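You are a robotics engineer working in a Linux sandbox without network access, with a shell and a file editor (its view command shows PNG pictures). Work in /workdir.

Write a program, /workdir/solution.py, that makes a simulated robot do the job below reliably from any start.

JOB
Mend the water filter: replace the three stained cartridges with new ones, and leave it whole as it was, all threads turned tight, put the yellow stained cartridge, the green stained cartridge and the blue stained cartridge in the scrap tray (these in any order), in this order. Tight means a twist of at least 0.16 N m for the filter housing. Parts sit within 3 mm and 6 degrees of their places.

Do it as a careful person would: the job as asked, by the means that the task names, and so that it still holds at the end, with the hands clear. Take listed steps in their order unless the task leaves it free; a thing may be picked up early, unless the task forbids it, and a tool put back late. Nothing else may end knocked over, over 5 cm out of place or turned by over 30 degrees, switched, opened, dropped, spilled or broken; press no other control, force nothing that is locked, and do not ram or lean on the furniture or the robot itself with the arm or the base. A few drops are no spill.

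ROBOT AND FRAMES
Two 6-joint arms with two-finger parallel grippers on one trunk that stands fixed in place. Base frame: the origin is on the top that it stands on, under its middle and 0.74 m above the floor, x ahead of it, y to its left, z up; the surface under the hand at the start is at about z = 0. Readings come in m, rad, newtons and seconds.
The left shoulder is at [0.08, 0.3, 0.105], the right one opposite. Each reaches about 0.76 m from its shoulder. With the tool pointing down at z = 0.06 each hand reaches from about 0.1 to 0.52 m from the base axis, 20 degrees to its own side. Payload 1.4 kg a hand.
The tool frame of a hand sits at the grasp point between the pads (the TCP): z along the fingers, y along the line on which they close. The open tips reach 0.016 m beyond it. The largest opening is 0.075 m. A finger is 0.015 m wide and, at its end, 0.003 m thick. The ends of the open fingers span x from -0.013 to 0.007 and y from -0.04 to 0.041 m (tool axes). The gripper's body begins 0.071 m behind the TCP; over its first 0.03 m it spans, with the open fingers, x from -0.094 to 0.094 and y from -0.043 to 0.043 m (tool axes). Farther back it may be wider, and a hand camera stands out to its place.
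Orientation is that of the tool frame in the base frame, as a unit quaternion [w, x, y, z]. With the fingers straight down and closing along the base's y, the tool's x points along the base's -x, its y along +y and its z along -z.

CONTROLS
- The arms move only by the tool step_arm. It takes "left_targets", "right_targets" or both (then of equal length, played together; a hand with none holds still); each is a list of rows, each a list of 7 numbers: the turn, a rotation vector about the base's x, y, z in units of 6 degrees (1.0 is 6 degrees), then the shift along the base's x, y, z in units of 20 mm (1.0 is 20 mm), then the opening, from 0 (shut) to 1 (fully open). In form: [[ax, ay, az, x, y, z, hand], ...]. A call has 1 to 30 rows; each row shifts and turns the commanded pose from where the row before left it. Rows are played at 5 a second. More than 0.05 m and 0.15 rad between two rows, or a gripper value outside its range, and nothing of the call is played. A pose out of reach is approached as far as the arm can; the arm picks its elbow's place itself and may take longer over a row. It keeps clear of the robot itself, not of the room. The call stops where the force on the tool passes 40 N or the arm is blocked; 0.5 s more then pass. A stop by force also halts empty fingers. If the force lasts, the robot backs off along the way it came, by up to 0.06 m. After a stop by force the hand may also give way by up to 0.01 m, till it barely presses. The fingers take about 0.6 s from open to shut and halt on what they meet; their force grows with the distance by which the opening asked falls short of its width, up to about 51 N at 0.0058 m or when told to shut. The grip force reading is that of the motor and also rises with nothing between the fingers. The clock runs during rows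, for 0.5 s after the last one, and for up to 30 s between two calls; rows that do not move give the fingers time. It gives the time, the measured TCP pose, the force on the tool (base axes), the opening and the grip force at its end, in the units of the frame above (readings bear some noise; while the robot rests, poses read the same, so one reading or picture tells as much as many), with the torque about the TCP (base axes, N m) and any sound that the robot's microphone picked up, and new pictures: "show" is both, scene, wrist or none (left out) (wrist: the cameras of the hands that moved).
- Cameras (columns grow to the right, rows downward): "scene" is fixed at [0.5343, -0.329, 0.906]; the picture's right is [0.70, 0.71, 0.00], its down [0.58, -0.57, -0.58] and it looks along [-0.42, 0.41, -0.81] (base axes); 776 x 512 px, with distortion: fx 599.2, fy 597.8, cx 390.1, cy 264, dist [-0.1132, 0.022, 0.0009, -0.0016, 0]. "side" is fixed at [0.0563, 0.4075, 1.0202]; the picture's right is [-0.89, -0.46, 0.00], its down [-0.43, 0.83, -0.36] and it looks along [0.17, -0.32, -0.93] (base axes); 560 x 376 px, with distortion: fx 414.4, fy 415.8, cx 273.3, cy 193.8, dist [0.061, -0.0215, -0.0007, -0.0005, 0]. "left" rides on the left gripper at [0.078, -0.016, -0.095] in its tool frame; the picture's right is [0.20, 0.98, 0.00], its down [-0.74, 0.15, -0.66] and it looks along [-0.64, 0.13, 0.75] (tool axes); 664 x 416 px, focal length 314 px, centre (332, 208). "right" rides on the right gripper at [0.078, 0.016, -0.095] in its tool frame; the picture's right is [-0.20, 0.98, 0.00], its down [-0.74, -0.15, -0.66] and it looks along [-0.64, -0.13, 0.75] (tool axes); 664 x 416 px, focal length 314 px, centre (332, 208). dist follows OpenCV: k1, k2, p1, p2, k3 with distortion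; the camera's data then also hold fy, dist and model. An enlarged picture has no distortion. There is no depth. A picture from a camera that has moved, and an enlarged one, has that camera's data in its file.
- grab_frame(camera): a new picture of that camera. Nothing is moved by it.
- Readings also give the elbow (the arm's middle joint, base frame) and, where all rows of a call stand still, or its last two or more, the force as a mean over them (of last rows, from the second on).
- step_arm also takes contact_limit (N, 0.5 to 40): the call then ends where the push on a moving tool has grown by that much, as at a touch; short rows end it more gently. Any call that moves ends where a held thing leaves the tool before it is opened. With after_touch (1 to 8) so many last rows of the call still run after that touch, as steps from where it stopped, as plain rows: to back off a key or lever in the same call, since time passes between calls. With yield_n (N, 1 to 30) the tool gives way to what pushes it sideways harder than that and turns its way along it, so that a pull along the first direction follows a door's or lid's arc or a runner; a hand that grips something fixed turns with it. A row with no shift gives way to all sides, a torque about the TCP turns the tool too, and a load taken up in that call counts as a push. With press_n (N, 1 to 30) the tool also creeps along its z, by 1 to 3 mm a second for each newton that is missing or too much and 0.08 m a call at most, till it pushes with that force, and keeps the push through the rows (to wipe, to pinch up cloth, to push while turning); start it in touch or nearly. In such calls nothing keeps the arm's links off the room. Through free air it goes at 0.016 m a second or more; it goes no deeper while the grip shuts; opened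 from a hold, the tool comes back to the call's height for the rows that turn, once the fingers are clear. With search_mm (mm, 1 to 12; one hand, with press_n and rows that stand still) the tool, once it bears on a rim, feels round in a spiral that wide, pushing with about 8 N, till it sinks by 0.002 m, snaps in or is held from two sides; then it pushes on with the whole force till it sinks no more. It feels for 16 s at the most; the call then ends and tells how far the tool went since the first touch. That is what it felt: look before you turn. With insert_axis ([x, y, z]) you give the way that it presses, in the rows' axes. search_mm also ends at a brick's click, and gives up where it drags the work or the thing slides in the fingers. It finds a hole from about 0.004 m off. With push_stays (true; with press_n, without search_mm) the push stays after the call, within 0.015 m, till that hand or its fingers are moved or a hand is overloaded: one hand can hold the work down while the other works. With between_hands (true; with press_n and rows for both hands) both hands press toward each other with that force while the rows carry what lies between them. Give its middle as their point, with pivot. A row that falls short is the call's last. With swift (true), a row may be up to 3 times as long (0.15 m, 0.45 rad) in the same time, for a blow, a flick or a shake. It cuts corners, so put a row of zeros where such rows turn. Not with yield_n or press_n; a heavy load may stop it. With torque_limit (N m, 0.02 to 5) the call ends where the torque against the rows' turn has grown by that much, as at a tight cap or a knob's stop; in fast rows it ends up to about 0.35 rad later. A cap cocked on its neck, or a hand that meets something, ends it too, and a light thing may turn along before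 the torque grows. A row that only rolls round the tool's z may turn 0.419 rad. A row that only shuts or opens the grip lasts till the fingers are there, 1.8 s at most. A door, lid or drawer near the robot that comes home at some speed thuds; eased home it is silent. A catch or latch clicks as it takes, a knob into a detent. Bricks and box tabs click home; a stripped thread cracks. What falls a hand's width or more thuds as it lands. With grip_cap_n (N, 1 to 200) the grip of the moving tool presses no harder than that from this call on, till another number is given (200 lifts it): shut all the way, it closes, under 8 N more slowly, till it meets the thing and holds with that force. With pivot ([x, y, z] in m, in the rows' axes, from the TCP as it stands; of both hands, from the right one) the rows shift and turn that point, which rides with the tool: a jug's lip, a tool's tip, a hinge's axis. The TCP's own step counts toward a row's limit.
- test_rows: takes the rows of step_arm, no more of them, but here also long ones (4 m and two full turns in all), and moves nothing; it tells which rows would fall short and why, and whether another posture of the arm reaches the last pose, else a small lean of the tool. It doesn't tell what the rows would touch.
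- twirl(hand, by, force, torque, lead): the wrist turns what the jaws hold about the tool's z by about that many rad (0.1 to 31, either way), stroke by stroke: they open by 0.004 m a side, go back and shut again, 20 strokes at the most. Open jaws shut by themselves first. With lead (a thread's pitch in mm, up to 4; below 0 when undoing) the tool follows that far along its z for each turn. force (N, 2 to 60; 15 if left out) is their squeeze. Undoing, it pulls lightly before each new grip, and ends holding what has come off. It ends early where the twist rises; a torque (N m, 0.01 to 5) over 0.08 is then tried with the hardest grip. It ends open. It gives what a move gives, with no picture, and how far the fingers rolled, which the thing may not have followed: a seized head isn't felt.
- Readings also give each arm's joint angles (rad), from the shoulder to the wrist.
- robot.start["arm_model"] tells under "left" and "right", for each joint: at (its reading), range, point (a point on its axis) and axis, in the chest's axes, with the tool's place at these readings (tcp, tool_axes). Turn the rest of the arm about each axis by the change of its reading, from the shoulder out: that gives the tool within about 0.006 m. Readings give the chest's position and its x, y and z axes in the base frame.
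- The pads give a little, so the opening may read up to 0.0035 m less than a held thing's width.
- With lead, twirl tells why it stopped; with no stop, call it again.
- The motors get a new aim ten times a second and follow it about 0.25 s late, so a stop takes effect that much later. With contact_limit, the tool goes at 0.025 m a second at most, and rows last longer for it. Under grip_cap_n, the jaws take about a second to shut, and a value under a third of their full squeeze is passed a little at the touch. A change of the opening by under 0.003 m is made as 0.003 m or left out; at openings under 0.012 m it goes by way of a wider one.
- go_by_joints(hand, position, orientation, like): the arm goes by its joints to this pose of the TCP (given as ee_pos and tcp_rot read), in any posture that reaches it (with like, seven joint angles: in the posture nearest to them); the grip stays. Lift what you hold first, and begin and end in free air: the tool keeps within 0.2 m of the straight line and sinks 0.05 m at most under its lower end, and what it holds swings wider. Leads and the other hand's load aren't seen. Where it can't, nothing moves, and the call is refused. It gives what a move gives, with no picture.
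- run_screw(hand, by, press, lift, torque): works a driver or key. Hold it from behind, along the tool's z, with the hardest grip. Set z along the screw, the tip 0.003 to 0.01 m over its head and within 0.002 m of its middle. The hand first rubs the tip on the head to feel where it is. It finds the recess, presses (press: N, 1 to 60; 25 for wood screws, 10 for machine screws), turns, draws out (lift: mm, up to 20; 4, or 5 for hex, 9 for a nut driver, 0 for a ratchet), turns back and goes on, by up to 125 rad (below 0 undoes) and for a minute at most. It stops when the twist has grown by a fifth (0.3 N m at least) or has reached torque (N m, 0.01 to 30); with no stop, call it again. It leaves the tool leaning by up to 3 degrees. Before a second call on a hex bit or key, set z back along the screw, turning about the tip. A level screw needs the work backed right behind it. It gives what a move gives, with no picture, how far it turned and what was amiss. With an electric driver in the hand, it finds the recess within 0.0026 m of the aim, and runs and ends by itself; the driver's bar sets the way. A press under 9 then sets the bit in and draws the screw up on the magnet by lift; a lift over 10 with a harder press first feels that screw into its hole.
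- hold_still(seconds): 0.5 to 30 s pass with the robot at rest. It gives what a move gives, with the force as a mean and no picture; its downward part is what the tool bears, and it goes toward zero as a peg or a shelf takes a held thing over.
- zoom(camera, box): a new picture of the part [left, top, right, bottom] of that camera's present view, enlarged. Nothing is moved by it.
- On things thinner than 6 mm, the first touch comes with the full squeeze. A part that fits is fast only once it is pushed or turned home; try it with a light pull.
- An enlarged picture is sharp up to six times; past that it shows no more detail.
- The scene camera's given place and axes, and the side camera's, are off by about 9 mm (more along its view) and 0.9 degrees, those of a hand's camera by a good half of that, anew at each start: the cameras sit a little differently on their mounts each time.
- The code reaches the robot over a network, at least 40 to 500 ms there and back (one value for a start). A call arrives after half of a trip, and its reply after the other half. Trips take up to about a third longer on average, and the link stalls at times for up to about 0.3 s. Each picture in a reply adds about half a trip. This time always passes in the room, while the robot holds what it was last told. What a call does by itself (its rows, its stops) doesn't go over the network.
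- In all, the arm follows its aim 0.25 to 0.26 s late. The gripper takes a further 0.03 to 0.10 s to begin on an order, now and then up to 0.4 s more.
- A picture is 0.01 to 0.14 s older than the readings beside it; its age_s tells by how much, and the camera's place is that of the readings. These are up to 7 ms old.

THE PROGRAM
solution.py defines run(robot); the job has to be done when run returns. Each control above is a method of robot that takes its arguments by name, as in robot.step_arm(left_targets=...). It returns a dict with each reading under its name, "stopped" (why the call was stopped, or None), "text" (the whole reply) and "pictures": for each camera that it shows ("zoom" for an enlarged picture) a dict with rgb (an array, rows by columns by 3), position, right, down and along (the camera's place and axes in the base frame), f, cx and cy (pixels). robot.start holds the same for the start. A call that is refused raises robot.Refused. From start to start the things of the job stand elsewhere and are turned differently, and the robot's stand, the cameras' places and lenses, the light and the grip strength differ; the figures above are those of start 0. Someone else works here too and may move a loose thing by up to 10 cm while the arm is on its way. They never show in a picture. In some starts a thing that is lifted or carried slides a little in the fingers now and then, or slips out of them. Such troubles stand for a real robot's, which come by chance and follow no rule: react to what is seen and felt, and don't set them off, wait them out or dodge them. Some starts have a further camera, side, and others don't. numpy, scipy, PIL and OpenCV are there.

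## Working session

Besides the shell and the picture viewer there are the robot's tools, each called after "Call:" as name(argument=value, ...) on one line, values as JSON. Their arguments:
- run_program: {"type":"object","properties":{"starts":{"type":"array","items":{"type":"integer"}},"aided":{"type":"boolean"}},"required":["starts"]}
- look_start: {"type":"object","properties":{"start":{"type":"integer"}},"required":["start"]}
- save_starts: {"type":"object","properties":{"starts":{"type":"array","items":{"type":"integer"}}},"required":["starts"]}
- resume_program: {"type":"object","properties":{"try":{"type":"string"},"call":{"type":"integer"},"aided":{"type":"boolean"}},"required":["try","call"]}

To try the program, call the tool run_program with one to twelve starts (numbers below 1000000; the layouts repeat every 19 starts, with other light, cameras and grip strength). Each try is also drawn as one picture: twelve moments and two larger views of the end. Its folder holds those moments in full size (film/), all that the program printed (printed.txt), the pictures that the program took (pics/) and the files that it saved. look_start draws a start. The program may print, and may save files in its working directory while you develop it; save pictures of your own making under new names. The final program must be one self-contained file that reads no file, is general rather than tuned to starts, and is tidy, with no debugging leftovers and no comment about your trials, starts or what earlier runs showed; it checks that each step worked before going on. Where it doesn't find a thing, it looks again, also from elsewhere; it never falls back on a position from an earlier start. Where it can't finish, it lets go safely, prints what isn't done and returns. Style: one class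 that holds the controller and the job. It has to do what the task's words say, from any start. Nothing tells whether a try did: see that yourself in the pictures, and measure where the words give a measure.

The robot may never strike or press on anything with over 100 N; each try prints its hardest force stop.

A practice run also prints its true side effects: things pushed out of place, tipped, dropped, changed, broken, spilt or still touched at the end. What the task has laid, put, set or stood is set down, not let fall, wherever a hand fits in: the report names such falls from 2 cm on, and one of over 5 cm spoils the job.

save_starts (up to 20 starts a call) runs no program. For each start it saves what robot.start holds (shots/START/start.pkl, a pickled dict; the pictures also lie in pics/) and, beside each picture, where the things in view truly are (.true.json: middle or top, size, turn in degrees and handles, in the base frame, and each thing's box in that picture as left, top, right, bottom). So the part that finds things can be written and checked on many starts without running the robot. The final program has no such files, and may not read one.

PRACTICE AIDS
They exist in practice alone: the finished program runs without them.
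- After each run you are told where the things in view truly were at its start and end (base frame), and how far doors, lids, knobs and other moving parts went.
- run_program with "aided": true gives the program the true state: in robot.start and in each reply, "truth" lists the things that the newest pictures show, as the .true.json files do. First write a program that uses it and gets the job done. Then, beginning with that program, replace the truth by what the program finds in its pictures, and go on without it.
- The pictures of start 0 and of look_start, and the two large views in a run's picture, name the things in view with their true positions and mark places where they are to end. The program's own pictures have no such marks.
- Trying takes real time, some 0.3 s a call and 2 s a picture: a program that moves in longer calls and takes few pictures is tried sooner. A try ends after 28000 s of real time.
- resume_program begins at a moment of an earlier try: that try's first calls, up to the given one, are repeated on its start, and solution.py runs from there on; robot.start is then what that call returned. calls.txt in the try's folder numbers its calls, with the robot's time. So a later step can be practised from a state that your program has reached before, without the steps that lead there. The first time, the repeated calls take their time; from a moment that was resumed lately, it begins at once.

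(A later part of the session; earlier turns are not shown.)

View /workdir/runs/050_start129/film.png

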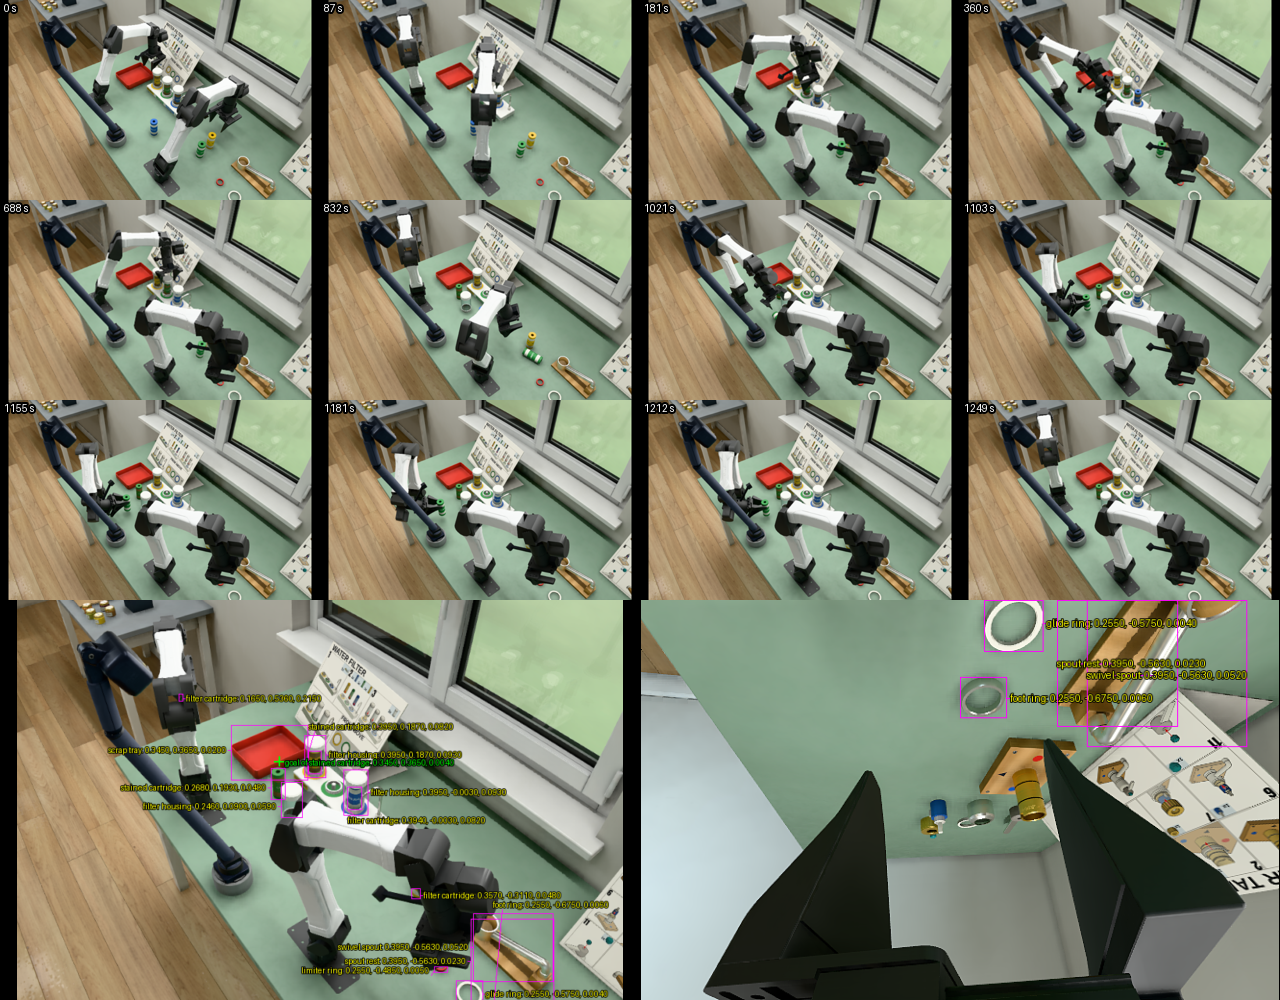

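```bash
cd /workdir && ls runs/050_start129 && wc runs/050_start129/log.txt && cut -c1-200 runs/050_start129/log.txt | head -230
```

```text
calls.txt
cp
film
film.png
fits
log.txt
pics
printed.txt
solution.py
  625 10826 56110 runs/050_start129/log.txt
   0 /workdir/runs/048_start129/cp/406.pkl
 406 ---- t=803 real=813 cpu=1
 406 > find_things
 407  travel r [ 142.9 -496.7  228.2] az -64 tilt 25 e=[-1.2  0.3 -3.2] clr 83
 410  fit n1 w0 edges 4 share 0.05 score 0.51 d=[-0.5  2.2  3.6] cam [0.1 0.  0.1] [ 0. -0. -0.]
 410  fit n1 w1 edges 6 share 0.08 score 0.46 d=[14.  -9.   0.2] cam [-0.9  0.6  0.1] [0.1 0.2 0.2]
 411  fit n1 w0 edges 42 share 0.34 score 0.43 d=[ 1.5  4.6 -4.3] cam [ 0.  -0.1 -0.8] [ 0.1  0.1 -0. ]
 411  fit n1 w1 edges 42 share 0.34 score 0.46 d=[ 1.7  4.4 -5. ] cam [-0.  -0.1 -0.9] [ 0.1  0.1 -0. ]
 412  fit n1 w0 edges 11 share 0.11 score 0.50 d=[ 1.4 -1.6  0. ] cam [-0.1  0.1 -0. ] [ 0. -0.  0.]
 412  fit n1 w1 edges 48 share 0.46 score 0.62 d=[19.8 30.9  0.3] cam [-0.8 -1.3 -0.9] [-0.5  0.3  0. ]
 413  fit n1 w0 edges 5 share 0.06 score 0.25 d=[1.1 1.4 1.4] cam [ 0.  -0.1 -0.1] [-0.  0. -0.]
 413  fit n1 w1 edges 12 share 0.24 score 0.53 d=[  8.2 -20.   -6.2] cam [-0.3  1.2  1.1] [ 0.4 -0.   0.2]
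 414  fit n1 w0 edges 10 share 0.09 score 0.54 d=[ 4.4 -6.5 -0.5] cam [-0.2  0.3 -0.6] [ 0.1  0.1 -0. ]
 414  fit n1 w1 edges 11 share 0.09 score 0.54 d=[ 5.2 -7.1  0.3] cam [-0.2  0.3 -0.7] [ 0.1  0.1 -0. ]
 414  findings [(0, None), (0, None), (0, None), (0, None), (0, None)]
 416  travel l [256.6 385.9 230.5] az 21 tilt 25 e=[ 3.1 -3.1 -1.6] clr 87
 418  travel r [ 259.  -368.2  228.2] az -19 tilt 25 e=[ 0.7 -0.1  1.8] clr 83
 421  fit n1 w0 edges 120 share 0.93 score 0.96 d=[ 0.5 -0.3  1. ] cam [ 0.   0.1 -0.4] [-0.  0. -0.]
 421  findings [(0.89, [304.0, -361.0, 19.0])]
 421  = the new green cartridge table seated False foot [ 317.8 -406.2   19. ] tilt 90.0 hd 107 TRUE [ 319. -367.   19.] tilt 90 yaw -164.0 d=[-14.8   6.3   0. ]
 421  > seek right the new green cartridge
 423   travel l [137.3 516.3 230.5] az 66 tilt 25 e=[-4.1  3.2 -2.1] clr 87
 425   travel r [ 225.6 -222.9  151.7] az -34 tilt 23 e=[-1.5  0.6 -1. ] clr 79
 426    fit n1 w0 edges 93 share 0.75 score 1.00 d=[-0.6  1.5 -0.7] cam [ 0. -0.  0.] [-0. -0. -0.]
 426    findings [(0.75, [303.0, -359.0, 18.0])]
 426    = the new green cartridge table seated False foot [ 317.2 -404.7   18.3] tilt 90.5 hd 107 TRUE [ 319. -367.   19.] tilt 90 yaw -164.0 d=[-15.6   7.7  -1.1]
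 426   = the new green cartridge table seated False foot [ 317.2 -404.7   18.3] tilt 90.5 hd 107 TRUE [ 319. -367.   19.] tilt 90 yaw -164.0 d=[-15.6   7.7  -1.1]
 426 ---- t=832 real=841 cpu=8
 426 > stand_up the new green cartridge
 428  = plan (0.05,right,part[-42.3   0.   59.8],part[ 175. -100.    0.])
 428  = plan (0.21,right,part[-22.   0.   6.],part[125.   97.5  18. ])
 428  > pick right the new green cartridge part[-22.   0.   6.]
 428   > seek right the new green cartridge .
 429    travel r [ 257.8 -341.8  151. ] az -49 tilt 2 e=[-0.4  1.8  0.3] clr 51
 430     fit n1 w0 edges 112 share 0.90 score 0.99 d=[-2.3  0.3 -1.1] cam [ 0. -0.  0.] [-0. -0.  0.]
 430     findings [(0.89, [301.0, -359.0, 17.0])]
 430     = the new green cartridge table seated False foot [ 315.  -404.4   17.2] tilt 90.5 hd 107 TRUE [ 319. -367.   19.] tilt 90 yaw -164.0 d=[-17.7   8.1  -2.2]
 430    = the new green cartridge table seated False foot [ 315.  -404.4   17.2] tilt 90.5 hd 107 TRUE [ 319. -367.   19.] tilt 90 yaw -164.0 d=[-17.7   8.1  -2.2]
 431   travel r [ 308.6 -383.2   78. ] az -74 tilt 0 e=[ 0.6  0.4 -1.8] clr 40
 432    fit n1 w0 edges 82 share 0.93 score 1.00 d=[0.7 0.2 0. ] cam [-0.1 -0.  -0. ] [-0.  0. -0.]
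 432   = check [0.7 0.2 0. ]  TRUE [ 319. -367.   19.] tilt 90 yaw -164.0 d=[-17.    8.4  -2.2]
 433   line r [ 309.4 -383.    23. ] e=[ 1.  -1.3  1.1] er=[-0.3 -0.6 -0.3] F=[1.1 0.6 2.7] M=[-3. 12. -7.] gap=56.1 gf=0
 434   = grip F=[0.  0.7 3.2] M=[-6.  5. -8.] gap=36.3 gf=30
 435   line r [ 308.6 -383.2   83. ] e=[-2.2  1.8 -3.7] er=[0.5 0.8 0.1] F=[ 0.5  0.5 -4.1] M=[-8. -4. -8.] gap=36.3 gf=30
 435  > set_down right part[125.   97.5  18. ] table
 437   travel r [125.   76.   84.1] az 90 tilt 0 e=[-1.4  1.9  0.6] clr 17
 438    fit n1 w0 edges 37 share 0.47 score 0.88 d=[0. 0. 0.] cam [0.  0.1 0. ] [ 0. -0. -0.]
 438    fit n1 w0 edges 67 share 0.88 score 0.91 d=[ 0.4 -0.9 -0.2] cam [-0.  0. -0.] [0. 0. 0.]
 438   = load None grip [52.4  0.4  5.1] tilt -89.0 0.6 TRUE [141.  44.  76.] tilt 90 yaw -1.0 d=[-17.4   7.1   3.1]
 439   line r [124.9  76.8  36. ] e=[0.4 1.7 1.7] er=[ 0.1 -0.3  0.4] F=[0.1 0.2 1.4] M=[-6.  8. -2.] gap=36.3 gf=29
 440   line r [124.9  76.8  22. ] e=[0.7 0.7 5.7] er=[-0.1 -0.3  0.4] F=[0.3 3.4 9. ] M=[-20.   3.  16.] gap=36.3 gf=30
 441   line r [124.9  76.8  18. ] e=[0.6 0.7 9.8] er=[-0.  -0.3  0.2] F=[ 1.7  5.1 12.2] M=[-15.   0.  13.] gap=36.3 gf=30
 441   > release right rec part[125.   97.5  18. ] table
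 443    line r [124.9  76.8  84. ] e=[ 1.3 -2.6 -6.8] er=[-1.6  0.2 -0.5] F=[ 0.6  0.  -3.6] M=[ 7. -8.  4.] gap=56.5 gf=0
 443    > seek right the new green cartridge .
 444     travel r [126.5  19.4 141.1] az 88 tilt 8 e=[-0.7  0.7  1.9] clr 48
 445      fit n1 w0 edges 112 share 0.90 score 1.00 d=[ 4.8 -1.2 -0.7] cam [-0.  0.  0.] [0. 0. 0.]
 445      findings [(0.9, [130.0, 49.0, 21.0])]
 445      = the new green cartridge table seated False foot [130.4  97.   21. ] tilt 90.3 hd -90 TRUE [146.  41.  19.] tilt 90 yaw 0.0 d=[-15.6   8.5   1.8]
 445     = the new green cartridge table seated False foot [130.4  97.   21. ] tilt 90.3 hd -90 TRUE [146.  41.  19.] tilt 90 yaw 0.0 d=[-15.6   8.5   1.8]
 445 ---- t=872 real=880 cpu=18
 445 > stand_up the new green cartridge
 447  = plan (0.66,right,part[-50.2   0.   53.3],part[150. -75.   0.])
 447  > pick right the new green cartridge part[-50.2   0.   53.3]
 447   > seek right the new green cartridge .
 448    travel r [ 95.9 -51.8 142.6] az 79 tilt 30 e=[-2.  -0.4  1.8] clr 32
 449     fit n1 w0 edges 91 share 0.73 score 1.00 d=[-1.7  0.3 -0.9] cam [ 0. -0.  0.] [ 0. -0. -0.]
 449     findings [(0.73, [129.0, 50.0, 20.0])]
 449     = the new green cartridge table seated False foot [128.7  97.3  20.2] tilt 90.4 hd -90 TRUE [146.  41.  19.] tilt 90 yaw 0.0 d=[-17.2   8.8   0.9]
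 449    = the new green cartridge table seated False foot [128.7  97.3  20.2] tilt 90.4 hd -90 TRUE [146.  41.  19.] tilt 90 yaw 0.0 d=[-17.2   8.8   0.9]
 450   travel r [128.8  24.2  80.7] az 90 tilt 42 e=[-0.3 -2.4 -3. ] clr 31
 451    fit n1 w0 edges 81 share 0.72 score 1.00 d=[0.7 1.6 0. ] cam [-0.1 -0.1 -0.5] [-0.1  0.   0.1]
 451   = check [0.7 1.6 0. ]  TRUE [146.  41.  19.] tilt 90 yaw 0.0 d=[-16.5  10.4   0.9]
 452   line r [129.6  25.8  25.7] e=[-0.9  0.8 -1. ] er=[-0.1  0.1  0.2] F=[-1.1 -0.2  3. ] M=[-10.   1.  -8.] gap=56.1 gf=0
 453   = grip F=[-1.1  0.7  3.9] M=[-16.   4.  -8.] gap=35.7 gf=30
 454    !! step_arm stopped in row 5 (right hand): the held thing left the tool; the commanded pose is now the measured one ['stopped in row 5 (right hand): the held thing left the tool; the commanded
 455 PRINT Setback: the right arm was stopped in row 5 (right hand): the held thing left the tool; the commanded pose is now the measured one.
 455 > free_hands
 457 ---- t=889 real=892 cpu=20
 457 > find_things
 459  travel r [ 142.9 -496.7  228.2] az -64 tilt 25 e=[ 0.5  1.8 -1.3] clr 83
 462  fit n1 w0 edges 34 share 0.31 score 0.63 d=[ 0.8  1.5 -0.3] cam [-0.  -0.1 -0.2] [-0.  0. -0.]
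 462  fit n1 w1 edges 34 share 0.31 score 0.63 d=[ 0.8  1.5 -0.3] cam [-0.  -0.1 -0.2] [-0.  0. -0.]
 463  fit n1 w0 edges 6 share 0.07 score 0.42 d=[0.8 0.3 2.5] cam [-0.1  0.  -0. ] [-0.  0.  0.]
 463  fit n1 w1 edges 6 share 0.08 score 0.51 d=[ 13.  -10.2  -0.9] cam [-0.9  0.5 -0. ] [0.1 0.1 0.2]
 464  fit n1 w0 edges 13 share 0.13 score 0.47 d=[ 2.5 -3.2 -0. ] cam [-0.1  0.1  0. ] [0. 0. 0.]
 464  fit n1 w1 edges 49 share 0.46 score 0.62 d=[20.1 27.4  0.3] cam [-0.8 -1.1 -0.9] [-0.4  0.2  0. ]
 465  fit n1 w0 edges 41 share 0.33 score 0.44 d=[ 1.5  4.7 -4.4] cam [ 0.  -0.1 -0.8] [ 0.1  0.1 -0. ]
 465  fit n1 w1 edges 41 share 0.33 score 0.36 d=[ 2.2  4.5 -2.5] cam [ 0.  -0.1 -0.4] [ 0.  0. -0.]
 466  fit n1 w0 edges 6 share 0.08 score 0.25 d=[1.1 1.4 1.4] cam [ 0.  -0.1 -0.1] [-0.  0. -0.]
 466  fit n1 w1 edges 13 share 0.25 score 0.53 d=[  7.3 -21.1  -4.5] cam [-0.4  1.2  1.2] [ 0.4 -0.   0.2]
 466  findings [(0, None), (0, None), (0, None), (0, None), (0, None)]
 468  travel l [256.6 385.9 230.5] az 21 tilt 25 e=[1.6 0.7 1.5] clr 87
 470  travel r [ 259.  -368.2  228.2] az -19 tilt 25 e=[ 1.5  0.5 -0.4] clr 83
 473  fit n1 w0 edges 8 share 0.08 score 0.48 d=[-2.  -4.6 11.3] cam [-0.   0.1  0. ] [0. 0. 0.]
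 473  fit n1 w1 edges 19 share 0.20 score 0.75 d=[ 31.6 -20.5   4.5] cam [-2.4  0.1 -0.5] [0.1 0.4 0.4]
 474  fit n1 w0 edges 13 share 0.13 score 0.47 d=[ 2.1 -3.7 -0. ] cam [-0.1  0.1  0.1] [0. 0. 0.]
 474  fit n1 w1 edges 49 share 0.46 score 0.62 d=[19.9 27.2  0.3] cam [-0.8 -1.1 -1. ] [-0.4  0.3  0. ]
 475  fit n1 w0 edges 42 share 0.34 score 0.43 d=[ 1.8  4.2 -4.4] cam [-0.  -0.1 -0.8] [ 0.1  0.1 -0. ]
 475  fit n1 w1 edges 41 share 0.33 score 0.36 d=[ 2.2  4.6 -2.5] cam [ 0.1 -0.1 -0.4] [ 0.  0. -0.]
 476  fit n1 w0 edges 5 share 0.06 score 0.25 d=[1.2 1.3 1.6] cam [ 0.  -0.1 -0.1] [-0.  0. -0.]
 476  fit n1 w1 edges 12 share 0.24 score 0.53 d=[  7.7 -22.5  -5.1] cam [-0.4  1.3  1.3] [ 0.4 -0.   0.2]
 477  fit n1 w0 edges 11 share 0.10 score 0.54 d=[ 4.  -1.7 -1.7] cam [ 0.1 -0.1  0. ] [-0. -0. -0.]
 477  fit n1 w1 edges 33 share 0.30 score 0.61 d=[10.4 -4.4 -0.1] cam [ 0.7 -0.8 -0.4] [ 0.  -0.1 -0.2]
 477  findings [(0, None), (0, None), (0, None), (0, None), (0, None)]
 479  travel l [-20.  530.2 230.5] az 106 tilt 25 e=[-0.2  1.2  1.4] clr 87
 481  travel r [ -11.1 -511.3  228.2] az -104 tilt 25 e=[-2.4  0.   0.7] clr 83
 484  fit n1 w0 edges 110 share 0.85 score 0.97 d=[-1.1 -2.7  2.1] cam [ 0.1  0.2 -0.7] [-0.1  0.   0. ]
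 484  findings [(0.83, [134.0, 42.0, 20.0])]
 484  = the new green cartridge table seated False foot [133.9  -5.2  20.1] tilt 90.3 hd 90 TRUE [153.  39.  19.] tilt 90 yaw 0.0 d=[-18.9   3.3   0.9]
 484  > seek right the new green cartridge
 486   travel l [137.3 516.3 230.5] az 66 tilt 25 e=[-1.1  1.4  0.2] clr 87
 489   travel r [127.3 -61.4 148.4] az 97 tilt 32 e=[ 0.1 -0.2  0. ] clr 59
 490    fit n1 w0 edges 101 share 0.81 score 1.00 d=[ 2.3  3.9 -0.2] cam [-0. -0. -0.] [-0.  0.  0.]
 490    findings [(0.81, [136.0, 46.0, 20.0])]
 490    = the new green cartridge table seated False foot [136.2  -1.3  19.9] tilt 89.8 hd 90 TRUE [153.  39.  19.] tilt 90 yaw 0.0 d=[-16.5   7.2   1. ]
 490   = the new green cartridge table seated False foot [136.2  -1.3  19.9] tilt 89.8 hd 90 TRUE [153.  39.  19.] tilt 90 yaw 0.0 d=[-16.5   7.2   1. ]
 490 ---- t=942 real=942 cpu=31
 490 > stand_up the new green cartridge
 492  = plan (0.42,left,part[-50.2   0.   53.3],part[100. 100.   0.])
 492  > pick left the new green cartridge part[-50.2   0.   53.3]
 492   > seek left the new green cartridge .
 494    travel r [ 142.9 -496.7  228.2] az -64 tilt 25 e=[-0.6  1.3 -2.2] clr 83
 497    travel l [104.7 134.7 146.6] az -92 tilt 19 e=[ 1.9 -1.4  2.2] clr 39
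 498     fit n1 w0 edges 101 share 0.81 score 1.00 d=[-0.9 -1.9  4.3] cam [ 0.   0.  -0.1] [0. 0. 0.]
 498     findings [(0.81, [135.0, 44.0, 24.0])]
 498     = the new green cartridge table seated False foot [135.2  -3.3  24.1] tilt 90.8 hd 90 TRUE [153.  39.  19.] tilt 90 yaw 0.0 d=[-17.9   5.2   4.5]
 498    = the new green cartridge table seated False foot [135.2  -3.3  24.1] tilt 90.8 hd 90 TRUE [153.  39.  19.] tilt 90 yaw 0.0 d=[-17.9   5.2   4.5]
 499   travel l [133.4  69.8  83.9] az -74 tilt 45 e=[-6.5 -3.3  2.9] clr 18
 500    fit n1 w0 edges 72 share 0.69 score 0.97 d=[-0.9 -1.2  0. ] cam [ 0.1  0.1 -0.8] [0.1 0.  0. ]
 500   = check [-0.9 -1.2  0. ]  TRUE [153.  39.  19.] tilt 90 yaw 0.0 d=[-18.8   4.1   4.5]
 504   line l [132.5  68.6  29. ] e=[-0.2  5.6 -1.3] er=[1.4 0.1 0.1] F=[-4.  10.2 19.7] M=[ 35.  60. -28.] gap=55.9 gf=0
 505    !! step_arm stopped in row 1 (left hand): the force on the tool passed its limit at 40 N (the readings are from after the stop); the commanded pose is now the measured one ['stops so far: 1, t
 506    !! go_by_joints None ['stops so far: 1, the hardest at 40 N']
 506 PRINT Setback: the left arm was stopped in row 1 (left hand): the force on the tool passed its limit at 40 N (the readings are from after the stop); the commanded pose is now the measured one.
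 506 > free_hands
 507  !! step_arm None ['stops so far: 1, the hardest at 40 N']
 508  !! step_arm None ['stops so far: 1, the hardest at 40 N']
 508 ---- t=979 real=970 cpu=34
 508 > stand_up the new green cartridge
 510  = plan (0.47,left,part[-50.2   0.   53.3],part[ 75. 100.   0.])
 510  > pick left the new green cartridge part[-50.2   0.   53.3]
 510   > seek left the new green cartridge .
 511     !! step_arm None ['stops so far: 1, the hardest at 40 N']
 511    travel l [ 98.7 102.7 164.5] az -90 tilt 18 e=[ 0.2  0.5 -1.4] clr 39
 512     fit n1 w0 edges 101 share 0.81 score 1.00 d=[13.3 -4.7 -0.4] cam [-0.1  0.   0. ] [ 0.  0. -0.]
 512     findings [(0.81, [147.0, 38.0, 23.0])]
 512     = the new green cartridge table seated False foot [147.6  -9.1  23.8] tilt 91.1 hd 91 TRUE [165.  35.  19.] tilt 90 yaw 0.0 d=[-17.8   3.4   3.9]
 512    = the new green cartridge table seated False foot [147.6  -9.1  23.8] tilt 91.1 hd 91 TRUE [165.  35.  19.] tilt 90 yaw 0.0 d=[-17.8   3.4   3.9]
 513    !! step_arm None ['stops so far: 1, the hardest at 40 N']
 513   travel l [145.4  64.   83.2] az -74 tilt 45 e=[0.1 1.7 0.6] clr 7
 514    fit n1 w0 edges 78 share 0.72 score 0.96 d=[ 0.1 -1.   0. ] cam [-0.   0.1  0.1] [-0.  -0.  -0.1]
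 514   = check [ 0.1 -1.   0. ]  TRUE [165.  35.  19.] tilt 90 yaw 0.0 d=[-17.7   2.3   3.9]
 515    !! step_arm None ['stops so far: 1, the hardest at 40 N']
 516    !! step_arm None ['stops so far: 1, the hardest at 40 N']
 517    !! step_arm None ['stops so far: 1, the hardest at 40 N']
 518    !! step_arm stopped in row 7 (left hand): the force on the tool passed its limit at 40 N (the readings are from after the stop); the commanded pose is now the measured one ['stops so far: 2, t
 519    !! go_by_joints None ['stops so far: 2, the hardest at 40 N']
 519 PRINT Setback: the left arm was stopped in row 7 (left hand): the force on the tool passed its limit at 40 N (the readings are from after the stop); the commanded pose is now the measured one.
 519 > free_hands
 520  !! step_arm None ['stops so far: 2, the hardest at 40 N']
 521  !! step_arm None ['stops so far: 2, the hardest at 40 N']
 521 ---- t=1001 real=989 cpu=36
 521 > stand_up the new green cartridge
 523  = plan (0.38,left,part[-61.6   0.   39.6],part[125. 125.   0.])
 523  > pick left the new green cartridge part[-61.6   0.   39.6]
 523   > seek left the new green cartridge .
 524     !! step_arm None ['stops so far: 2, the hardest at 40 N']
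 524    travel l [111.   92.2 150.2] az -82 tilt 16 e=[-1.4 -0.  -3.3] clr 46
 525     fit n1 w0 edges 99 share 0.79 score 1.00 d=[-0.3  1.5 -0.9] cam [ 0. -0.  0.] [-0. -0. -0.]
 525     findings [(0.79, [147.0, 39.0, 22.0])]
 525     = the new green cartridge table seated False foot [147.4  -8.6  22.8] tilt 90.9 hd 91 TRUE [165.  35.  19.] tilt 90 yaw 0.0 d=[-18.    3.9   3.1]
 525    = the new green cartridge table seated False foot [147.4  -8.6  22.8] tilt 90.9 hd 91 TRUE [165.  35.  19.] tilt 90 yaw 0.0 d=[-18.    3.9   3.1]
 526    !! step_arm None ['stops so far: 2, the hardest at 40 N']
 526   travel l [145.2  64.5  82.4] az -64 tilt 32 e=[-1.3  0.9 -1. ] clr 11
 527    fit n1 w0 edges 92 share 0.76 score 1.00 d=[-0.4 -0.9  0. ] cam [ 0.   0.1 -0.7] [ 0.1  0.  -0. ]
 527   = check [-0.4 -0.9  0. ]  TRUE [165.  35.  19.] tilt 90 yaw 0.0 d=[-18.4   3.    3.1]
 528    !! step_arm None ['stops so far: 2, the hardest at 40 N']
 529    !! step_arm None ['stops so far: 2, the hardest at 40 N']
 530    !! step_arm None ['stops so far: 2, the hardest at 40 N']
 531    !! step_arm stopped in row 5 (left hand): the force on the tool passed its limit at 40 N (the readings are from after the stop); the commanded pose is now the measured one ['stops so far: 3, t
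 532    !! go_by_joints None ['stops so far: 3, the hardest at 40 N']
 532 PRINT Setback: the left arm was stopped in row 5 (left hand): the force on the tool passed its limit at 40 N (the readings are from after the stop); the commanded pose is now the measured one.
 532 > free_hands
 533  !! step_arm None ['stops so far: 3, the hardest at 40 N']
 534  !! step_arm None ['stops so far: 3, the hardest at 40 N']
 534 ---- t=1021 real=1011 cpu=38
 534 > stand_up the new green cartridge
 536  = plan (0.38,left,part[-61.6   0.   39.6],part[125. 125.   0.])
 536  > pick left the new green cartridge part[-61.6   0.   39.6]
 536   > seek left the new green cartridge .
 537     !! step_arm None ['stops so far: 3, the hardest at 40 N']
 537    travel l [128.2 130.3 140.9] az -77 tilt 18 e=[ 1.6  0.  -2.1] clr 37
 538     fit n1 w0 edges 102 share 0.82 score 1.00 d=[2.2 1.2 2. ] cam [-0.  -0.  -0.1] [ 0.  0. -0.]
 538     findings [(0.82, [148.0, 39.0, 24.0])]
 538     = the new green cartridge table seated False foot [149.3  -8.3  24.8] tilt 90.9 hd 91 TRUE [165.  35.  19.] tilt 90 yaw 0.0 d=[-16.6   4.2   5.1]
 538    = the new green cartridge table seated False foot [149.3  -8.3  24.8] tilt 90.9 hd 91 TRUE [165.  35.  19.] tilt 90 yaw 0.0 d=[-16.6   4.2   5.1]
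 539    !! step_arm None ['stops so far: 3, the hardest at 40 N']
 539   travel l [146.4  64.8  84.5] az -64 tilt 32 e=[-0.1  0.9 -1.4] clr 11
 540    fit n1 w0 edges 89 share 0.74 score 1.00 d=[-0.5 -0.7  0. ] cam [0.  0.1 0. ] [ 0. -0.  0.]
 540   = check [-0.5 -0.7  0. ]  TRUE [165.  35.  19.] tilt 90 yaw 0.0 d=[-17.    3.5   5.1]
 541    !! step_arm None ['stops so far: 3, the hardest at 40 N']
 542    !! step_arm None ['stops so far: 3, the hardest at 40 N']
 542   line l [146.   64.1  29.5] e=[0.9 1.6 0.3] er=[ 0.1 -0.1  0.2] F=[-2.5  2.2  8. ] M=[18. 14.  2.] gap=55.4 gf=0
 543    !! step_arm None ['stops so far: 3, the hardest at 40 N']
 543   = grip F=[-2.1  1.3  4.7] M=[23.  3.  7.] gap=35.9 gf=30
 544    !! step_arm None ['stops so far: 3, the hardest at 40 N']
 544   line l [146.4  64.8  89.5] e=[-0.2  3.6 -5.8] er=[ 0.9  0.4 -0.3] F=[ 0.  -0.7 -3.8] M=[-4. -4.  5.] gap=35.9 gf=29
 544  > set_down left part[125. 125.   0.] table
 545    !! step_arm None ['stops so far: 3, the hardest at 40 N']
 545   travel l [120.  126.4 133. ] az -15 tilt 62 e=[ 2.1  1.8 -3.2] clr 19
 546    fit n1 w0 edges 14 share 0.20 score 0.76 d=[0. 0. 0.] cam [-0.  0. -0.] [ 0.  0. -0.]
 546    fit n1 w0 edges 43 share 0.61 score 0.73 d=[ 1.5  0.4 -0.4] cam [-0. -0.  0.] [-0.  0. -0.]
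 546   = load None grip [ 2.6 -0.1  5.9] tilt -61.5 0.5 TRUE [148. 126.  97.] tilt 3 yaw -52.0 d=[-19.6   1.3   6.8]
 547    !! step_arm None ["left hand out of reach, approached as far as the arm can: row 2 (row 2: the arm would meet the robot's body; short by 0.019 m and 0.017 rad)", 'stops so far: 3, the hardest 
 548    !! go_by_joints None ['stops so far: 3, the hardest at 40 N']
 548   line l [118.8 126.6  85.5] e=[ 3.   1.6 30.5] er=[ 0.7 -0.3 -0.4] F=[ 1.1 -0.2  0. ] M=[ 1. -3. -1.] gap=35.9 gf=30
 549    !! step_arm None ["left hand out of reach, approached as far as the arm can: row 1 (row 1: the arm would meet the robot's body; short by 0.01 m and 0.0 rad)", 'stops so far: 3, the hardest at 
 550    !! go_by_joints None ['stops so far: 3, the hardest at 40 N']
 550   line l [118.8 126.6  71.5] e=[ 3.   1.7 44.6] er=[ 0.8 -0.3 -0.4] F=[0.2 0.6 0.2] M=[ 2. -3. -3.] gap=35.9 gf=29
 551    !! step_arm None ["left hand out of reach, approached as far as the arm can: row 1 (row 1: the arm would meet the robot's body; short by 0.009 m and 0.0 rad)", 'stops so far: 3, the hardest at
 552    !! go_by_joints None ['stops so far: 3, the hardest at 40 N']
 552   line l [118.8 126.6  67.5] e=[ 3.   1.7 48.6] er=[ 0.8 -0.3 -0.4] F=[-0.1 -1.1  0.3] M=[-1. -2.  1.] gap=35.9 gf=30
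 552 PRINT Setback: the new green cartridge does not come down.
 552 > free_hands
 553  !! step_arm None ['stops so far: 3, the hardest at 40 N']
 553 ---- t=1050 real=1051 cpu=42
 553 > stand_up the new green cartridge
 555  = plan (0.59,left,part[-61.5  -0.7  40.7],part[125. 125.   0.])
 555  > pick left the new green cartridge part[-61.5  -0.7  40.7]
```

```bash
cd /workdir && sed -n 230,275p runs/050_start129/log.txt | cut -c1-220; ls runs/050_start129/film runs/050_start129/pics | tr '\n' ' ' | cut -c1-2500; sed -n 498,508p runs/050_start129/calls.txt | cut -c1-400
```

```text
 555  > pick left the new green cartridge part[-61.5  -0.7  40.7]
 555  > set_down left part[125. 125.   0.] table
 556    !! step_arm None ['stops so far: 3, the hardest at 40 N']
 556   travel l [118.8 126.6 133.5] az -15 tilt 62 e=[-1.4 -0.9 -2.6] clr 19
 557    fit n1 w0 edges 44 share 0.63 score 0.72 d=[0. 0. 0.] cam [-0.  0.  0.] [-0.  0.  0.]
 557    fit n1 w0 edges 47 share 0.67 score 0.73 d=[-0.1  0.2 -0.4] cam [0. 0. 0.] [ 0. -0.  0.]
 557   = load None grip [ 2.6 -0.1  5.9] tilt -61.5 0.5 TRUE [142. 122.  99.] tilt 1 yaw -51.0 d=[-18.6   2.    5.9]
 558    !! step_arm None ["left hand out of reach, approached as far as the arm can: row 2 (row 2: the arm would meet the robot's body; short by 0.01 m and 0.035 rad)", 'stops so far: 3, the hardest at 40 N']
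 559    !! go_by_joints None ['stops so far: 3, the hardest at 40 N']
 559   line l [118.8 126.6  85.5] e=[-2.   1.5 32.7] er=[0.2 0.6 0.4] F=[-0.1  0.5 -0.7] M=[-1. -3.  1.] gap=35.9 gf=29
 560    !! step_arm None ["left hand out of reach, approached as far as the arm can: row 1 (row 1: the arm would meet the robot's body; short by 0.005 m and 0.0 rad)", 'stops so far: 3, the hardest at 40 N']
 561    !! go_by_joints None ['stops so far: 3, the hardest at 40 N']
 561   line l [118.8 126.6  71.5] e=[-1.4  2.1 46.8] er=[0.3 0.5 0.5] F=[-0.6  0.  -0.5] M=[ 1. -3. -3.] gap=35.9 gf=29
 562    !! step_arm None ["left hand out of reach, approached as far as the arm can: row 1 (row 1: the arm would meet the robot's body; short by 0.005 m and 0.0 rad)", 'stops so far: 3, the hardest at 40 N']
 563    !! go_by_joints None ['stops so far: 3, the hardest at 40 N']
 563   line l [118.8 126.6  67.5] e=[-1.4  2.1 50.8] er=[0.3 0.5 0.5] F=[-0.9 -0.1  0.4] M=[ 0. -2. -3.] gap=35.9 gf=30
 563 PRINT Setback: the new green cartridge does not come down.
 563 > free_hands
 564  !! step_arm None ['stops so far: 3, the hardest at 40 N']
 564 ---- t=1059 real=1068 cpu=43
 564 > stand_up the new green cartridge
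 566  = plan (0.43,left,part[-61.5  -0.7  40.7],part[100. 125.   0.])
 566  > pick left the new green cartridge part[-61.5  -0.7  40.7]
 566  > set_down left part[100. 125.   0.] table
 567    !! step_arm None ['stops so far: 3, the hardest at 40 N']
 567   travel l [ 93.8 126.6 133.5] az -15 tilt 62 e=[-0.   1.9 -1. ] clr 20
 568    fit n1 w0 edges 46 share 0.66 score 0.81 d=[0. 0. 0.] cam [ 0.  0. -0.] [ 0. -0.  0.]
 568    fit n1 w0 edges 46 share 0.66 score 0.83 d=[-0.2  0.  -0.4] cam [0. 0. 0.] [ 0. -0.  0.]
 568   = load None grip [ 2.6 -0.1  5.9] tilt -61.5 0.5 TRUE [120. 126.  99.] tilt 2 yaw -51.0 d=[-20.2   1.    7.5]
 569    !! step_arm None ["left hand out of reach, approached as far as the arm can: row 2 (row 2: the arm would meet the robot's body; short by 0.008 m and 0.035 rad)", 'stops so far: 3, the hardest at 40 N']
 570    !! go_by_joints None ['stops so far: 3, the hardest at 40 N']
 570   line l [ 93.8 126.6  85.5] e=[ 0.2  4.8 31.1] er=[0.3 0.4 0.6] F=[ 0.2  0.3 -0.4] M=[ 0. -4.  0.] gap=35.9 gf=30
 571    !! step_arm None ["left hand out of reach, approached as far as the arm can: row 1 (row 1: the arm would meet the robot's body; short by 0.005 m and 0.0 rad)", 'stops so far: 3, the hardest at 40 N']
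 572    !! go_by_joints None ['stops so far: 3, the hardest at 40 N']
 572   line l [ 93.8 126.6  71.5] e=[ 0.   4.7 45.1] er=[0.3 0.4 0.6] F=[ 0.1 -0.2  0.1] M=[ 1. -1. -5.] gap=35.9 gf=29
 573    !! step_arm None ["left hand out of reach, approached as far as the arm can: row 1 (row 1: the arm would meet the robot's body; short by 0.006 m and 0.0 rad)", 'stops so far: 3, the hardest at 40 N']
 574    !! go_by_joints None ['stops so far: 3, the hardest at 40 N']
 574   line l [ 93.8 126.6  67.5] e=[ 0.5  4.9 49.1] er=[0.3 0.4 0.7] F=[0.1 0.1 0.1] M=[ 3. -3. -3.] gap=35.9 gf=29
 574 PRINT Setback: the new green cartridge does not come down.
 574 > free_hands
 575  !! step_arm None ['stops so far: 3, the hardest at 40 N']
 575 ---- t=1071 real=1090 cpu=48
 575 > stand_up the new green cartridge
 577  = plan (0.63,left,part[-61.5  -0.7  40.7],part[100. 100.   0.])
 577  > pick left the new green cartridge part[-61.5  -0.7  40.7]
 577  > set_down left part[100. 100.   0.] table
runs/050_start129/film: 00_0s.png 01_87s.png 02_181s.png 03_360s.png 04_688s.png 05_832s.png 06_1021s.png 07_1103s.png 08_1155s.png 09_1181s.png 10_1212s.png 11_1249s.png  runs/050_start129/pics: 460_scene.json 460_scene.png 461_side.json 461_side.png 462_zoom.json 462_zoom.png 463_zoom.json 463_zoom.png 464_zoom.json 464_zoom.png 465_zoom.json 465_zoom.png 466_zoom.json 466_zoom.png 471_scene.json 471_scene.png 472_side.json 472_side.png 473_zoom.json 473_zoom.png 478_right.json 478_right.png 479_scene.json 479_scene.png 480_side.json 480_side.png 482_right.json 482_right.png 484_right.json 484_right.png 490_right.json 490_right.png 497_right.json 497_right.png 498_scene.json 498_scene.png 499_side.json 499_side.png 501_right.json 501_right.png 503_right.json 503_right.png 512_scene.json 512_scene.png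 513_side.json 513_side.png 514_zoom.json 514_zoom.png 515_zoom.json 515_zoom.png 516_zoom.json 516_zoom.png 517_zoom.json 517_zoom.png 518_zoom.json 518_zoom.png 523_scene.json 523_scene.png 524_side.json 524_side.png 525_zoom.json 525_zoom.png 526_zoom.json 526_zoom.png 527_zoom.json 527_zoom.png 528_zoom.json 528_zoom.png 529_zoom.json 529_zoom.png 534_scene.json 534_scene.png 535_side.json 535_side.png 536_zoom.json 536_zoom.png 542_right.json 542_right.png 543_scene.json 543_scene.png 544_side.json 544_side.png 550_left.json 550_left.png 552_left.json 552_left.png 561_scene.json 561_scene.png 562_side.json 562_side.png 564_left.json 564_left.png 566_left.json 566_left.png 574_scene.json 574_scene.png 575_side.json 575_side.png 577_left.json 577_left.png 579_left.json 579_left.png 587_scene.json 587_scene.png 588_side.json 588_side.png 590_left.json 590_left.png 592_left.json 592_left.png 598_left.json 598_left.png 606_scene.json 606_scene.png 607_side.json 607_side.png 609_left.json 609_left.png 617_scene.json 617_scene.png 618_side.json 618_side.png 620_left.json 620_left.png 628_scene.json 628_scene.png 629_side.json 629_side.png 631_left.json 631_left.png 639_scene.json 639_scene.png 640_side.json 640_side.png 642_left.json 642_left.png 647_scene.json 647_scene.png 648_side.json 648_side.png 650_left.json 650_left.png 658_scene.json 658_scene.png 659_side.json 659_side.png 661_left.json 661_left.png 669_scene.json 669_scene.png 670_side.json 670_side.png 672_left.json 672_left.png 677_scene.json 677_scene.png 678_side.json 678_side.png 680_left.json 680_left.png 688_scene.json 688_scene.png 689_side.json 689_side.png 691_left.json 691_left.png 696_sce
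498 961.2 s grab_frame
499 964.8 s step_arm
500 964.8 s grab_frame
501 967.4 s step_arm
502 969.3 s step_arm
503 971.4 s step_arm
504 973.5 s step_arm
505 974.3 s step_arm
506 975.1 s go_by_joints
507 976.2 s step_arm
508 978.8 s step_arm
```

```bash
cd /workdir && cat src/c_room.py && sed -n 1,212p src/a_head.py
```

```text
# ---------------------------------------------------------------- room to move

def solid(centre, half, radius=0., axes=np.eye(3)):
    """A box whose edges along z are rounded by radius; with no width of its own, a cylinder."""
    return np.r_[axes.T.ravel(), centre @ axes, half, radius]


def column(foot, radius, height, axis=UP):
    return solid(foot + axis * height / 2, [0, 0, height / 2], radius, frame(axis))


def distance(points, solids):
    """From each point to the nearest of the solids; below zero inside one."""
    def corner(a, b):
        return np.hypot(np.maximum(a, 0), np.maximum(b, 0)) + np.minimum(np.maximum(a, b), 0)

    solids = np.float32(solids)
    local = np.float32(points).reshape(-1, 3) @ solids[:, :9].reshape(-1, 3).T
    x, y, z = (np.abs(local.reshape(-1, len(solids), 3) - solids[:, 9:12]) - solids[:, 12:15]).T
    return corner(corner(x, y) - solids[:, 15:], z).min(0).reshape(points.shape[:-1])


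def hand_balls(side, gap):
    """Balls (x, y, z, radius) in the tool frame that cover fingers, gripper and camera."""
    finger = ((-.003, .003, .009, .008), (-.004, .004, -.012, .011), (-.008, .007, -.035, .016),
              (-.008, .008, -.06, .022), (-.03, .008, -.045, .016), (-.052, .012, -.062, .014),
              (-.078, .012, -.062, .014))
    return np.array([(x, s * (gap / 2 + y), z, r) for x, y, z, r in finger for s in (-1, 1)]
                    + [(.076, -side * .016, -.1, .025), (.04, 0, -.11, .02),
                       (-.025, 0, -.11, .043), (-.065, 0, -.11, .04), (-.044, 0, -.166, .045)])


def forearm_points(side, q, joints):
    """Middles of the forearm, of the wrist's joints and of the motor that stands out from them."""
    elbow, pitch, wrist = np.moveaxis(joints[..., 1:, :], -2, 0)
    outward = np.cross(unit(wrist - pitch), heading(np.pi / 2 - side * q[..., 0]))
    return np.stack([(elbow + pitch) / 2, pitch, wrist, wrist + .045 * outward], -2)


def load_balls(item):
    radius, length = item.bands[0][0], item.bands[-1][2]
    rims = circle(item, item.foot + frame(item.axis)[:, 0], radius - .004, [.004, length - .004],
                  SPINS[::3])
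    core = item.foot + np.outer(np.linspace(radius, length - radius, 4), item.axis)
    return np.vstack([np.c_[rims, np.full(len(rims), .004)], np.c_[core, np.full(4, radius)]])


def marks(parts):
    """Points all over the parts, to judge how much of them a camera would see."""
    return np.vstack([circle(item, item.foot + frame(item.axis)[:, 0], item.bands[0][0],
                             np.linspace(0, item.bands[-1][2], 3), SPINS[::6]) for item in parts])


def grasp_of(thing, tilt, height=None, short=0.):
    """Where the thing lies in the tool frame when the fingers hold it with that tilt.

    They hold it at that height above its foot, with the TCP that far short of its axis.
    """
    axis = UP @ attitude(0., tilt)
    across = unit(UP - axis[2] * axis)
    return part(thing.bands, short * across - (height or thing.grip_height) * axis, axis)


def grasps(thing):
    """The ways to hold a thing, the best first. One that has fallen may be held by its foot too."""
    if not thing.fallen:
        return [grasp_of(thing, tilt) for tilt in TILTS]
    return ([grasp_of(thing, tilt, short=.006) for tilt in FALLEN_TILTS]
            + [grasp_of(thing, tilt, thing.length - thing.grip_height, .006)
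               for tilt in np.array([90, -90, 115, -115]) * DEG])


def make_thing(name, colour, bands, grip_depth):
    radius, length = bands[0][0], bands[-1][2]
    return Record(name=name, colour=colour, bands=bands, radius=radius, length=length,
                  grip_height=length - grip_depth, opening=min(2 * radius + FINGER_ROOM, FULL_GAP),
                  foot=None, axis=UP, site=None, seated=False, fallen=False, tight=False,
                  detours=0)


def upright_pose(grasp, axes, target):
    """The tool pose nearest to the axes that has the grasped thing at the target."""
    axes = turn(np.cross(axes @ grasp.axis, target.axis)) @ axes
    return target.foot - axes @ grasp.foot, axes
"""Renew the three cartridges of the water filter, then put the stained ones in the scrap tray.

Every part is a stack of coloured round bands. The fixed cameras find the parts roughly; the hand
cameras, calibrated on the filter itself, measure them again before each grasp and each insertion.
Lengths are in metres, angles in radians.
"""
from functools import partial
from itertools import islice, product
from types import SimpleNamespace as Record

import cv2
import numpy as np
from scipy.optimize import least_squares
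from scipy.spatial.transform import Rotation

UP = np.array([0., 0., 1.])
DEG = np.pi / 180

# The arms.
SIDES = {'left': 1, 'right': -1}
JOINT_LOW = np.array([-2.583, -1.536, .42, -1.536, .035, -2.059])
JOINT_HIGH = np.array([3.019, 2.059, 3.054, 1.536, 3.107, 2.059])
TOOL_DOWN = np.diag([-1., 1., -1.])
WRIST_TO_TCP = np.array([-.044, 0, -.1663])
FULL_GAP = .075
FINGERTIP = np.array([.0065, 0, .016])
# The right hand's picture of its fingers: each edge's column beside the tip, and its slope.
FINGER_EDGES = np.array([[[-2.95, -.57], [2.65, .46]], [[-3.45, -.03], [2.15, .8]]])
FRICTION_LAG = np.array([.010, .018, .023, .026, .019, .019])
RUN_UP = np.array([.008, .012, .012, .012, .012, .012])
BACKLASH = .0025
FLEX = np.array([.0015, .002, .004])
# Spread of the calibration: joint offsets, shift of the base, place and turn of the camera, flex.
MODEL_SPREAD = np.r_[np.array([2.5, 1.5, 1.5, 3, 3, 3]) * DEG, .03, .025, .015,
                     [.006] * 3, [.012] * 3, .001, .002, .003]

SPINS = np.arange(24) * 15 * DEG
TILTS = np.array([25, 30, 20, 35, 15, 40, 8, 45, 0, 52]) * DEG
FALLEN_TILTS = np.array([55, 48, 62, 40, 70, 25, 90, -55, -48, -62, -40, -70, -90]) * DEG
REST_TURNS = np.array([65, 20, 105]) * DEG
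SWEEP_TURNS = np.array([50, 0, -40, -80]) * DEG
TABLE_MIDDLE, TABLE_HALF = np.array([.25, 0, 0]), (.35, .55)

# How far a camera's given pose may be off: angle and distance.
FIXED_DOUBT, CORRECTED_DOUBT = (DEG, .012), (.3 * DEG, .003)
HAND_DOUBTS = (4.5 * DEG, .02), (2 * DEG, .012), (.15 * DEG, .0008)
# How far things may lie from where they are expected: three turns and three shifts.
STILL = np.zeros(6)
FILTER_SHIFTS = np.array([[0, 0, .015, .004, .004, 0], [0, 0, .04, .02, .02, 0],
                          [0, 0, .15, .035, .035, 0]])
ON_TABLE = np.array([.003, .003, .001, .015, .015, .0015])
NEARBY = np.array([0, 0, 0, .003, .003, 0])
ON_STATION = np.array([.06, .06, .001, .003, .003, .006])
IN_FINGERS = np.array([.02, .07, .02, .005, .001, .005])
ANYHOW = np.array([.12, .12, .12, .012, .012, .005])

# The filter and its parts.
COLOURS = ('blue', 'green', 'yellow')
STATION_PITCH = .095
DECK = .034
NECK_HEIGHT = .012
SPIGOT_HEIGHT = .02
THREAD_PITCH = .003
THREAD_TURN = 760 * DEG
THREAD_RISE = THREAD_PITCH * THREAD_TURN / (2 * np.pi)
TIGHT_TWIST = .42
CARTRIDGE_RADIUS, CARTRIDGE_LENGTH = .018, .095
HOUSING_RADIUS, HOUSING_LENGTH = .029, .118
SQUEEZE, FINGER_ROOM = .0044, .02
TRAY_HALF, TRAY_RIM, TRAY_FLOOR = np.array([.1, .08]), .04, .004
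# Base, tap, spout and leaflets as (centre, half size, rounding, lean), with x along the row.
FILTER_SOLIDS = [([-.027, 0, .017], [.165, .0525, .017], 0, 0),
                 ([-.167, -.021, .085], [0, 0, .085], .009, 0),
                 ([-.167, .013, .152], [0, .034, .018], .006, 0),
                 ([.23, -.165, .13], [.31, .04, .15], 0, .29),
                 ([-.8, -.165, .13], [.35, .04, .15], 0, .29)]
# Hue, its half width, and the least saturation.
HUES = {'yellow': (48, 10, .75), 'green': (119, 44, .38), 'blue': (226, 34, .38),
        'red': (3, 12, .55), 'brown': (35, 15, .3)}


# ---------------------------------------------------------------- geometry

def unit(v):
    return v / np.maximum(np.linalg.norm(v, axis=-1, keepdims=True), 1e-12)


def ramp(x, zero, one):
    return np.clip((x - zero) / (one - zero), 0, 1)


def heading(angle):
    return np.stack([np.cos(angle), np.sin(angle), np.zeros_like(angle)], -1)


def turn(vector):
    return Rotation.from_rotvec(vector).as_matrix()


def turn_vector(matrix):
    return Rotation.from_matrix(matrix).as_rotvec()


def about(axis, angle):
    """Rotation matrices about a base axis (0, 1 or 2), for any array of angles."""
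    i, j = (axis + 1) % 3, (axis + 2) % 3
    matrix = np.zeros(np.shape(angle) + (3, 3))
    matrix[..., axis, axis] = 1
    matrix[..., i, i] = matrix[..., j, j] = np.cos(angle)
    matrix[..., j, i] = np.sin(angle)
    matrix[..., i, j] = -np.sin(angle)
    return matrix


def attitude(azimuth, tilt):
    """Tool axes with the fingers leaning by tilt from straight down towards azimuth."""
    return about(2, azimuth) @ about(1, -np.asarray(tilt)) @ TOOL_DOWN


def frame(axis):
    """Axes whose z is the given one and whose y is level."""
    return about(2, np.arctan2(axis[1], axis[0])) @ about(1, np.arccos(np.clip(axis[2], -1, 1)))


def grid(centre, half, step):
    x, y = (np.arange(-(h // step), h // step + 1) * step for h in np.broadcast_to(half, 2))
    return centre + np.stack(np.meshgrid(x, y, [0.], indexing='ij'), -1).reshape(-1, 3)


def eased(count):
    t = np.linspace(0, 1, count + 1)[1:]
    return .4 * t + .6 * t * t * (3 - 2 * t)


# ---------------------------------------------------------------- kinematics

def arm_base(side):
    return np.array([.06, side * .3, .105])


def forward(side, q):
    """TCP, tool axes and the places of shoulder, elbow and both wrist joints."""
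    axes = about(2, -side * q[..., 0])
    joints = [arm_base(side) + axes @ [.02, 0, 0]]
    for angle, link in ((q[..., 1], [0, 0, .264]), (q[..., 2] - np.pi / 2, [.245, 0, .06]),
                        (q[..., 3] - np.pi / 2, [0, 0, -.074])):
        axes = axes @ about(1, angle)
        joints.append(joints[-1] + axes @ link)
    axes = axes @ about(0, side * (q[..., 4] - np.pi / 2)) @ about(2, side * q[..., 5])
    return joints[-1] + axes @ WRIST_TO_TCP, axes @ TOOL_DOWN, np.stack(joints, -2)


def inverse(side, place, axes):
    """Joint angles for a pose of the TCP; a pose out of reach gives an elbow beyond its range."""
    axes = axes @ TOOL_DOWN
    wrist = place - axes @ WRIST_TO_TCP - arm_base(side)
    yaw = np.arctan2(wrist[..., 1], wrist[..., 0])
    local = about(2, -yaw) @ axes
    pitch = np.arctan2(local[..., 0, 2], local[..., 2, 2])
    lean = -np.arcsin(np.clip(local[..., 1, 2], -1, 1))
    roll = np.arctan2(local[..., 1, 0], local[..., 1, 1])
    out = np.hypot(wrist[..., 0], wrist[..., 1]) - .02 + .074 * np.sin(pitch)
    high = wrist[..., 2] + .074 * np.cos(pitch)
    upper, fore = .264, np.hypot(.245, .06)
    cosine = (out ** 2 + high ** 2 - upper ** 2 - fore ** 2) / (2 * upper * fore)
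    bend = np.arccos(np.clip(cosine, -1, 1))
    shoulder = np.arctan2(out, high) - np.arctan2(fore * np.sin(bend), upper + fore * np.cos(bend))
    elbow = np.where(cosine < .98, bend + np.arctan2(.06, .245), -1)
    return np.stack([-side * yaw, shoulder, elbow, pitch + np.pi - shoulder - elbow,
                     np.pi / 2 + side * lean, side * roll], -1)


def usual_lags():
    """How far each joint's command has to lead it, on its way down and on its way up."""
    return np.outer([-1, 1], FRICTION_LAG)


def joint_margin(q):
    return np.minimum(q - JOINT_LOW, JOINT_HIGH - q).min(-1)


def sag(side, q, flex):
    """How far the three pitch joints give under the weight of the links beyond them."""
    _, axes, joints = forward(side, q)
    outward = heading(-side * q[..., 0])
    reach = (joints * outward[..., None, :]).sum(-1)
    hand = reach[..., 3] + .07 * (axes[..., 2] * outward).sum(-1)
    give = np.zeros(q.shape)
    mass, moment = 1.1, .4 * reach[..., 3] + .7 * hand
    for link, weight in ((2, .4), (1, 1.), (0, 1.3)):
        mass += weight
        moment = moment + weight * (reach[..., link] + reach[..., link + 1]) / 2
        give[..., link + 1] = flex[link] * 9.8 * (moment - mass * reach[..., link])
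    return give


def true_pose(side, q, model):
    place, axes, joints = forward(side, q + model[:6] + sag(side, q, FLEX + model[15:]))
    return place + model[6:9], axes, joints + model[6:9]


def true_angles(side, place, axes, model):
    q = inverse(side, place - model[6:9], axes) - model[:6]
    return q - sag(side, q, FLEX + model[15:])


def camera_mount(side, model):
    """Place and axes of the hand camera in the tool frame."""
    along = unit(np.array([-.6431, .1333 * side, .7541]))
    right = unit(np.cross(along, UP))
    axes = np.column_stack([right, np.cross(along, right), along])
    return np.array([.0776, -.016 * side, -.0946]) + model[9:12], turn(model[12:15]) @ axes
```

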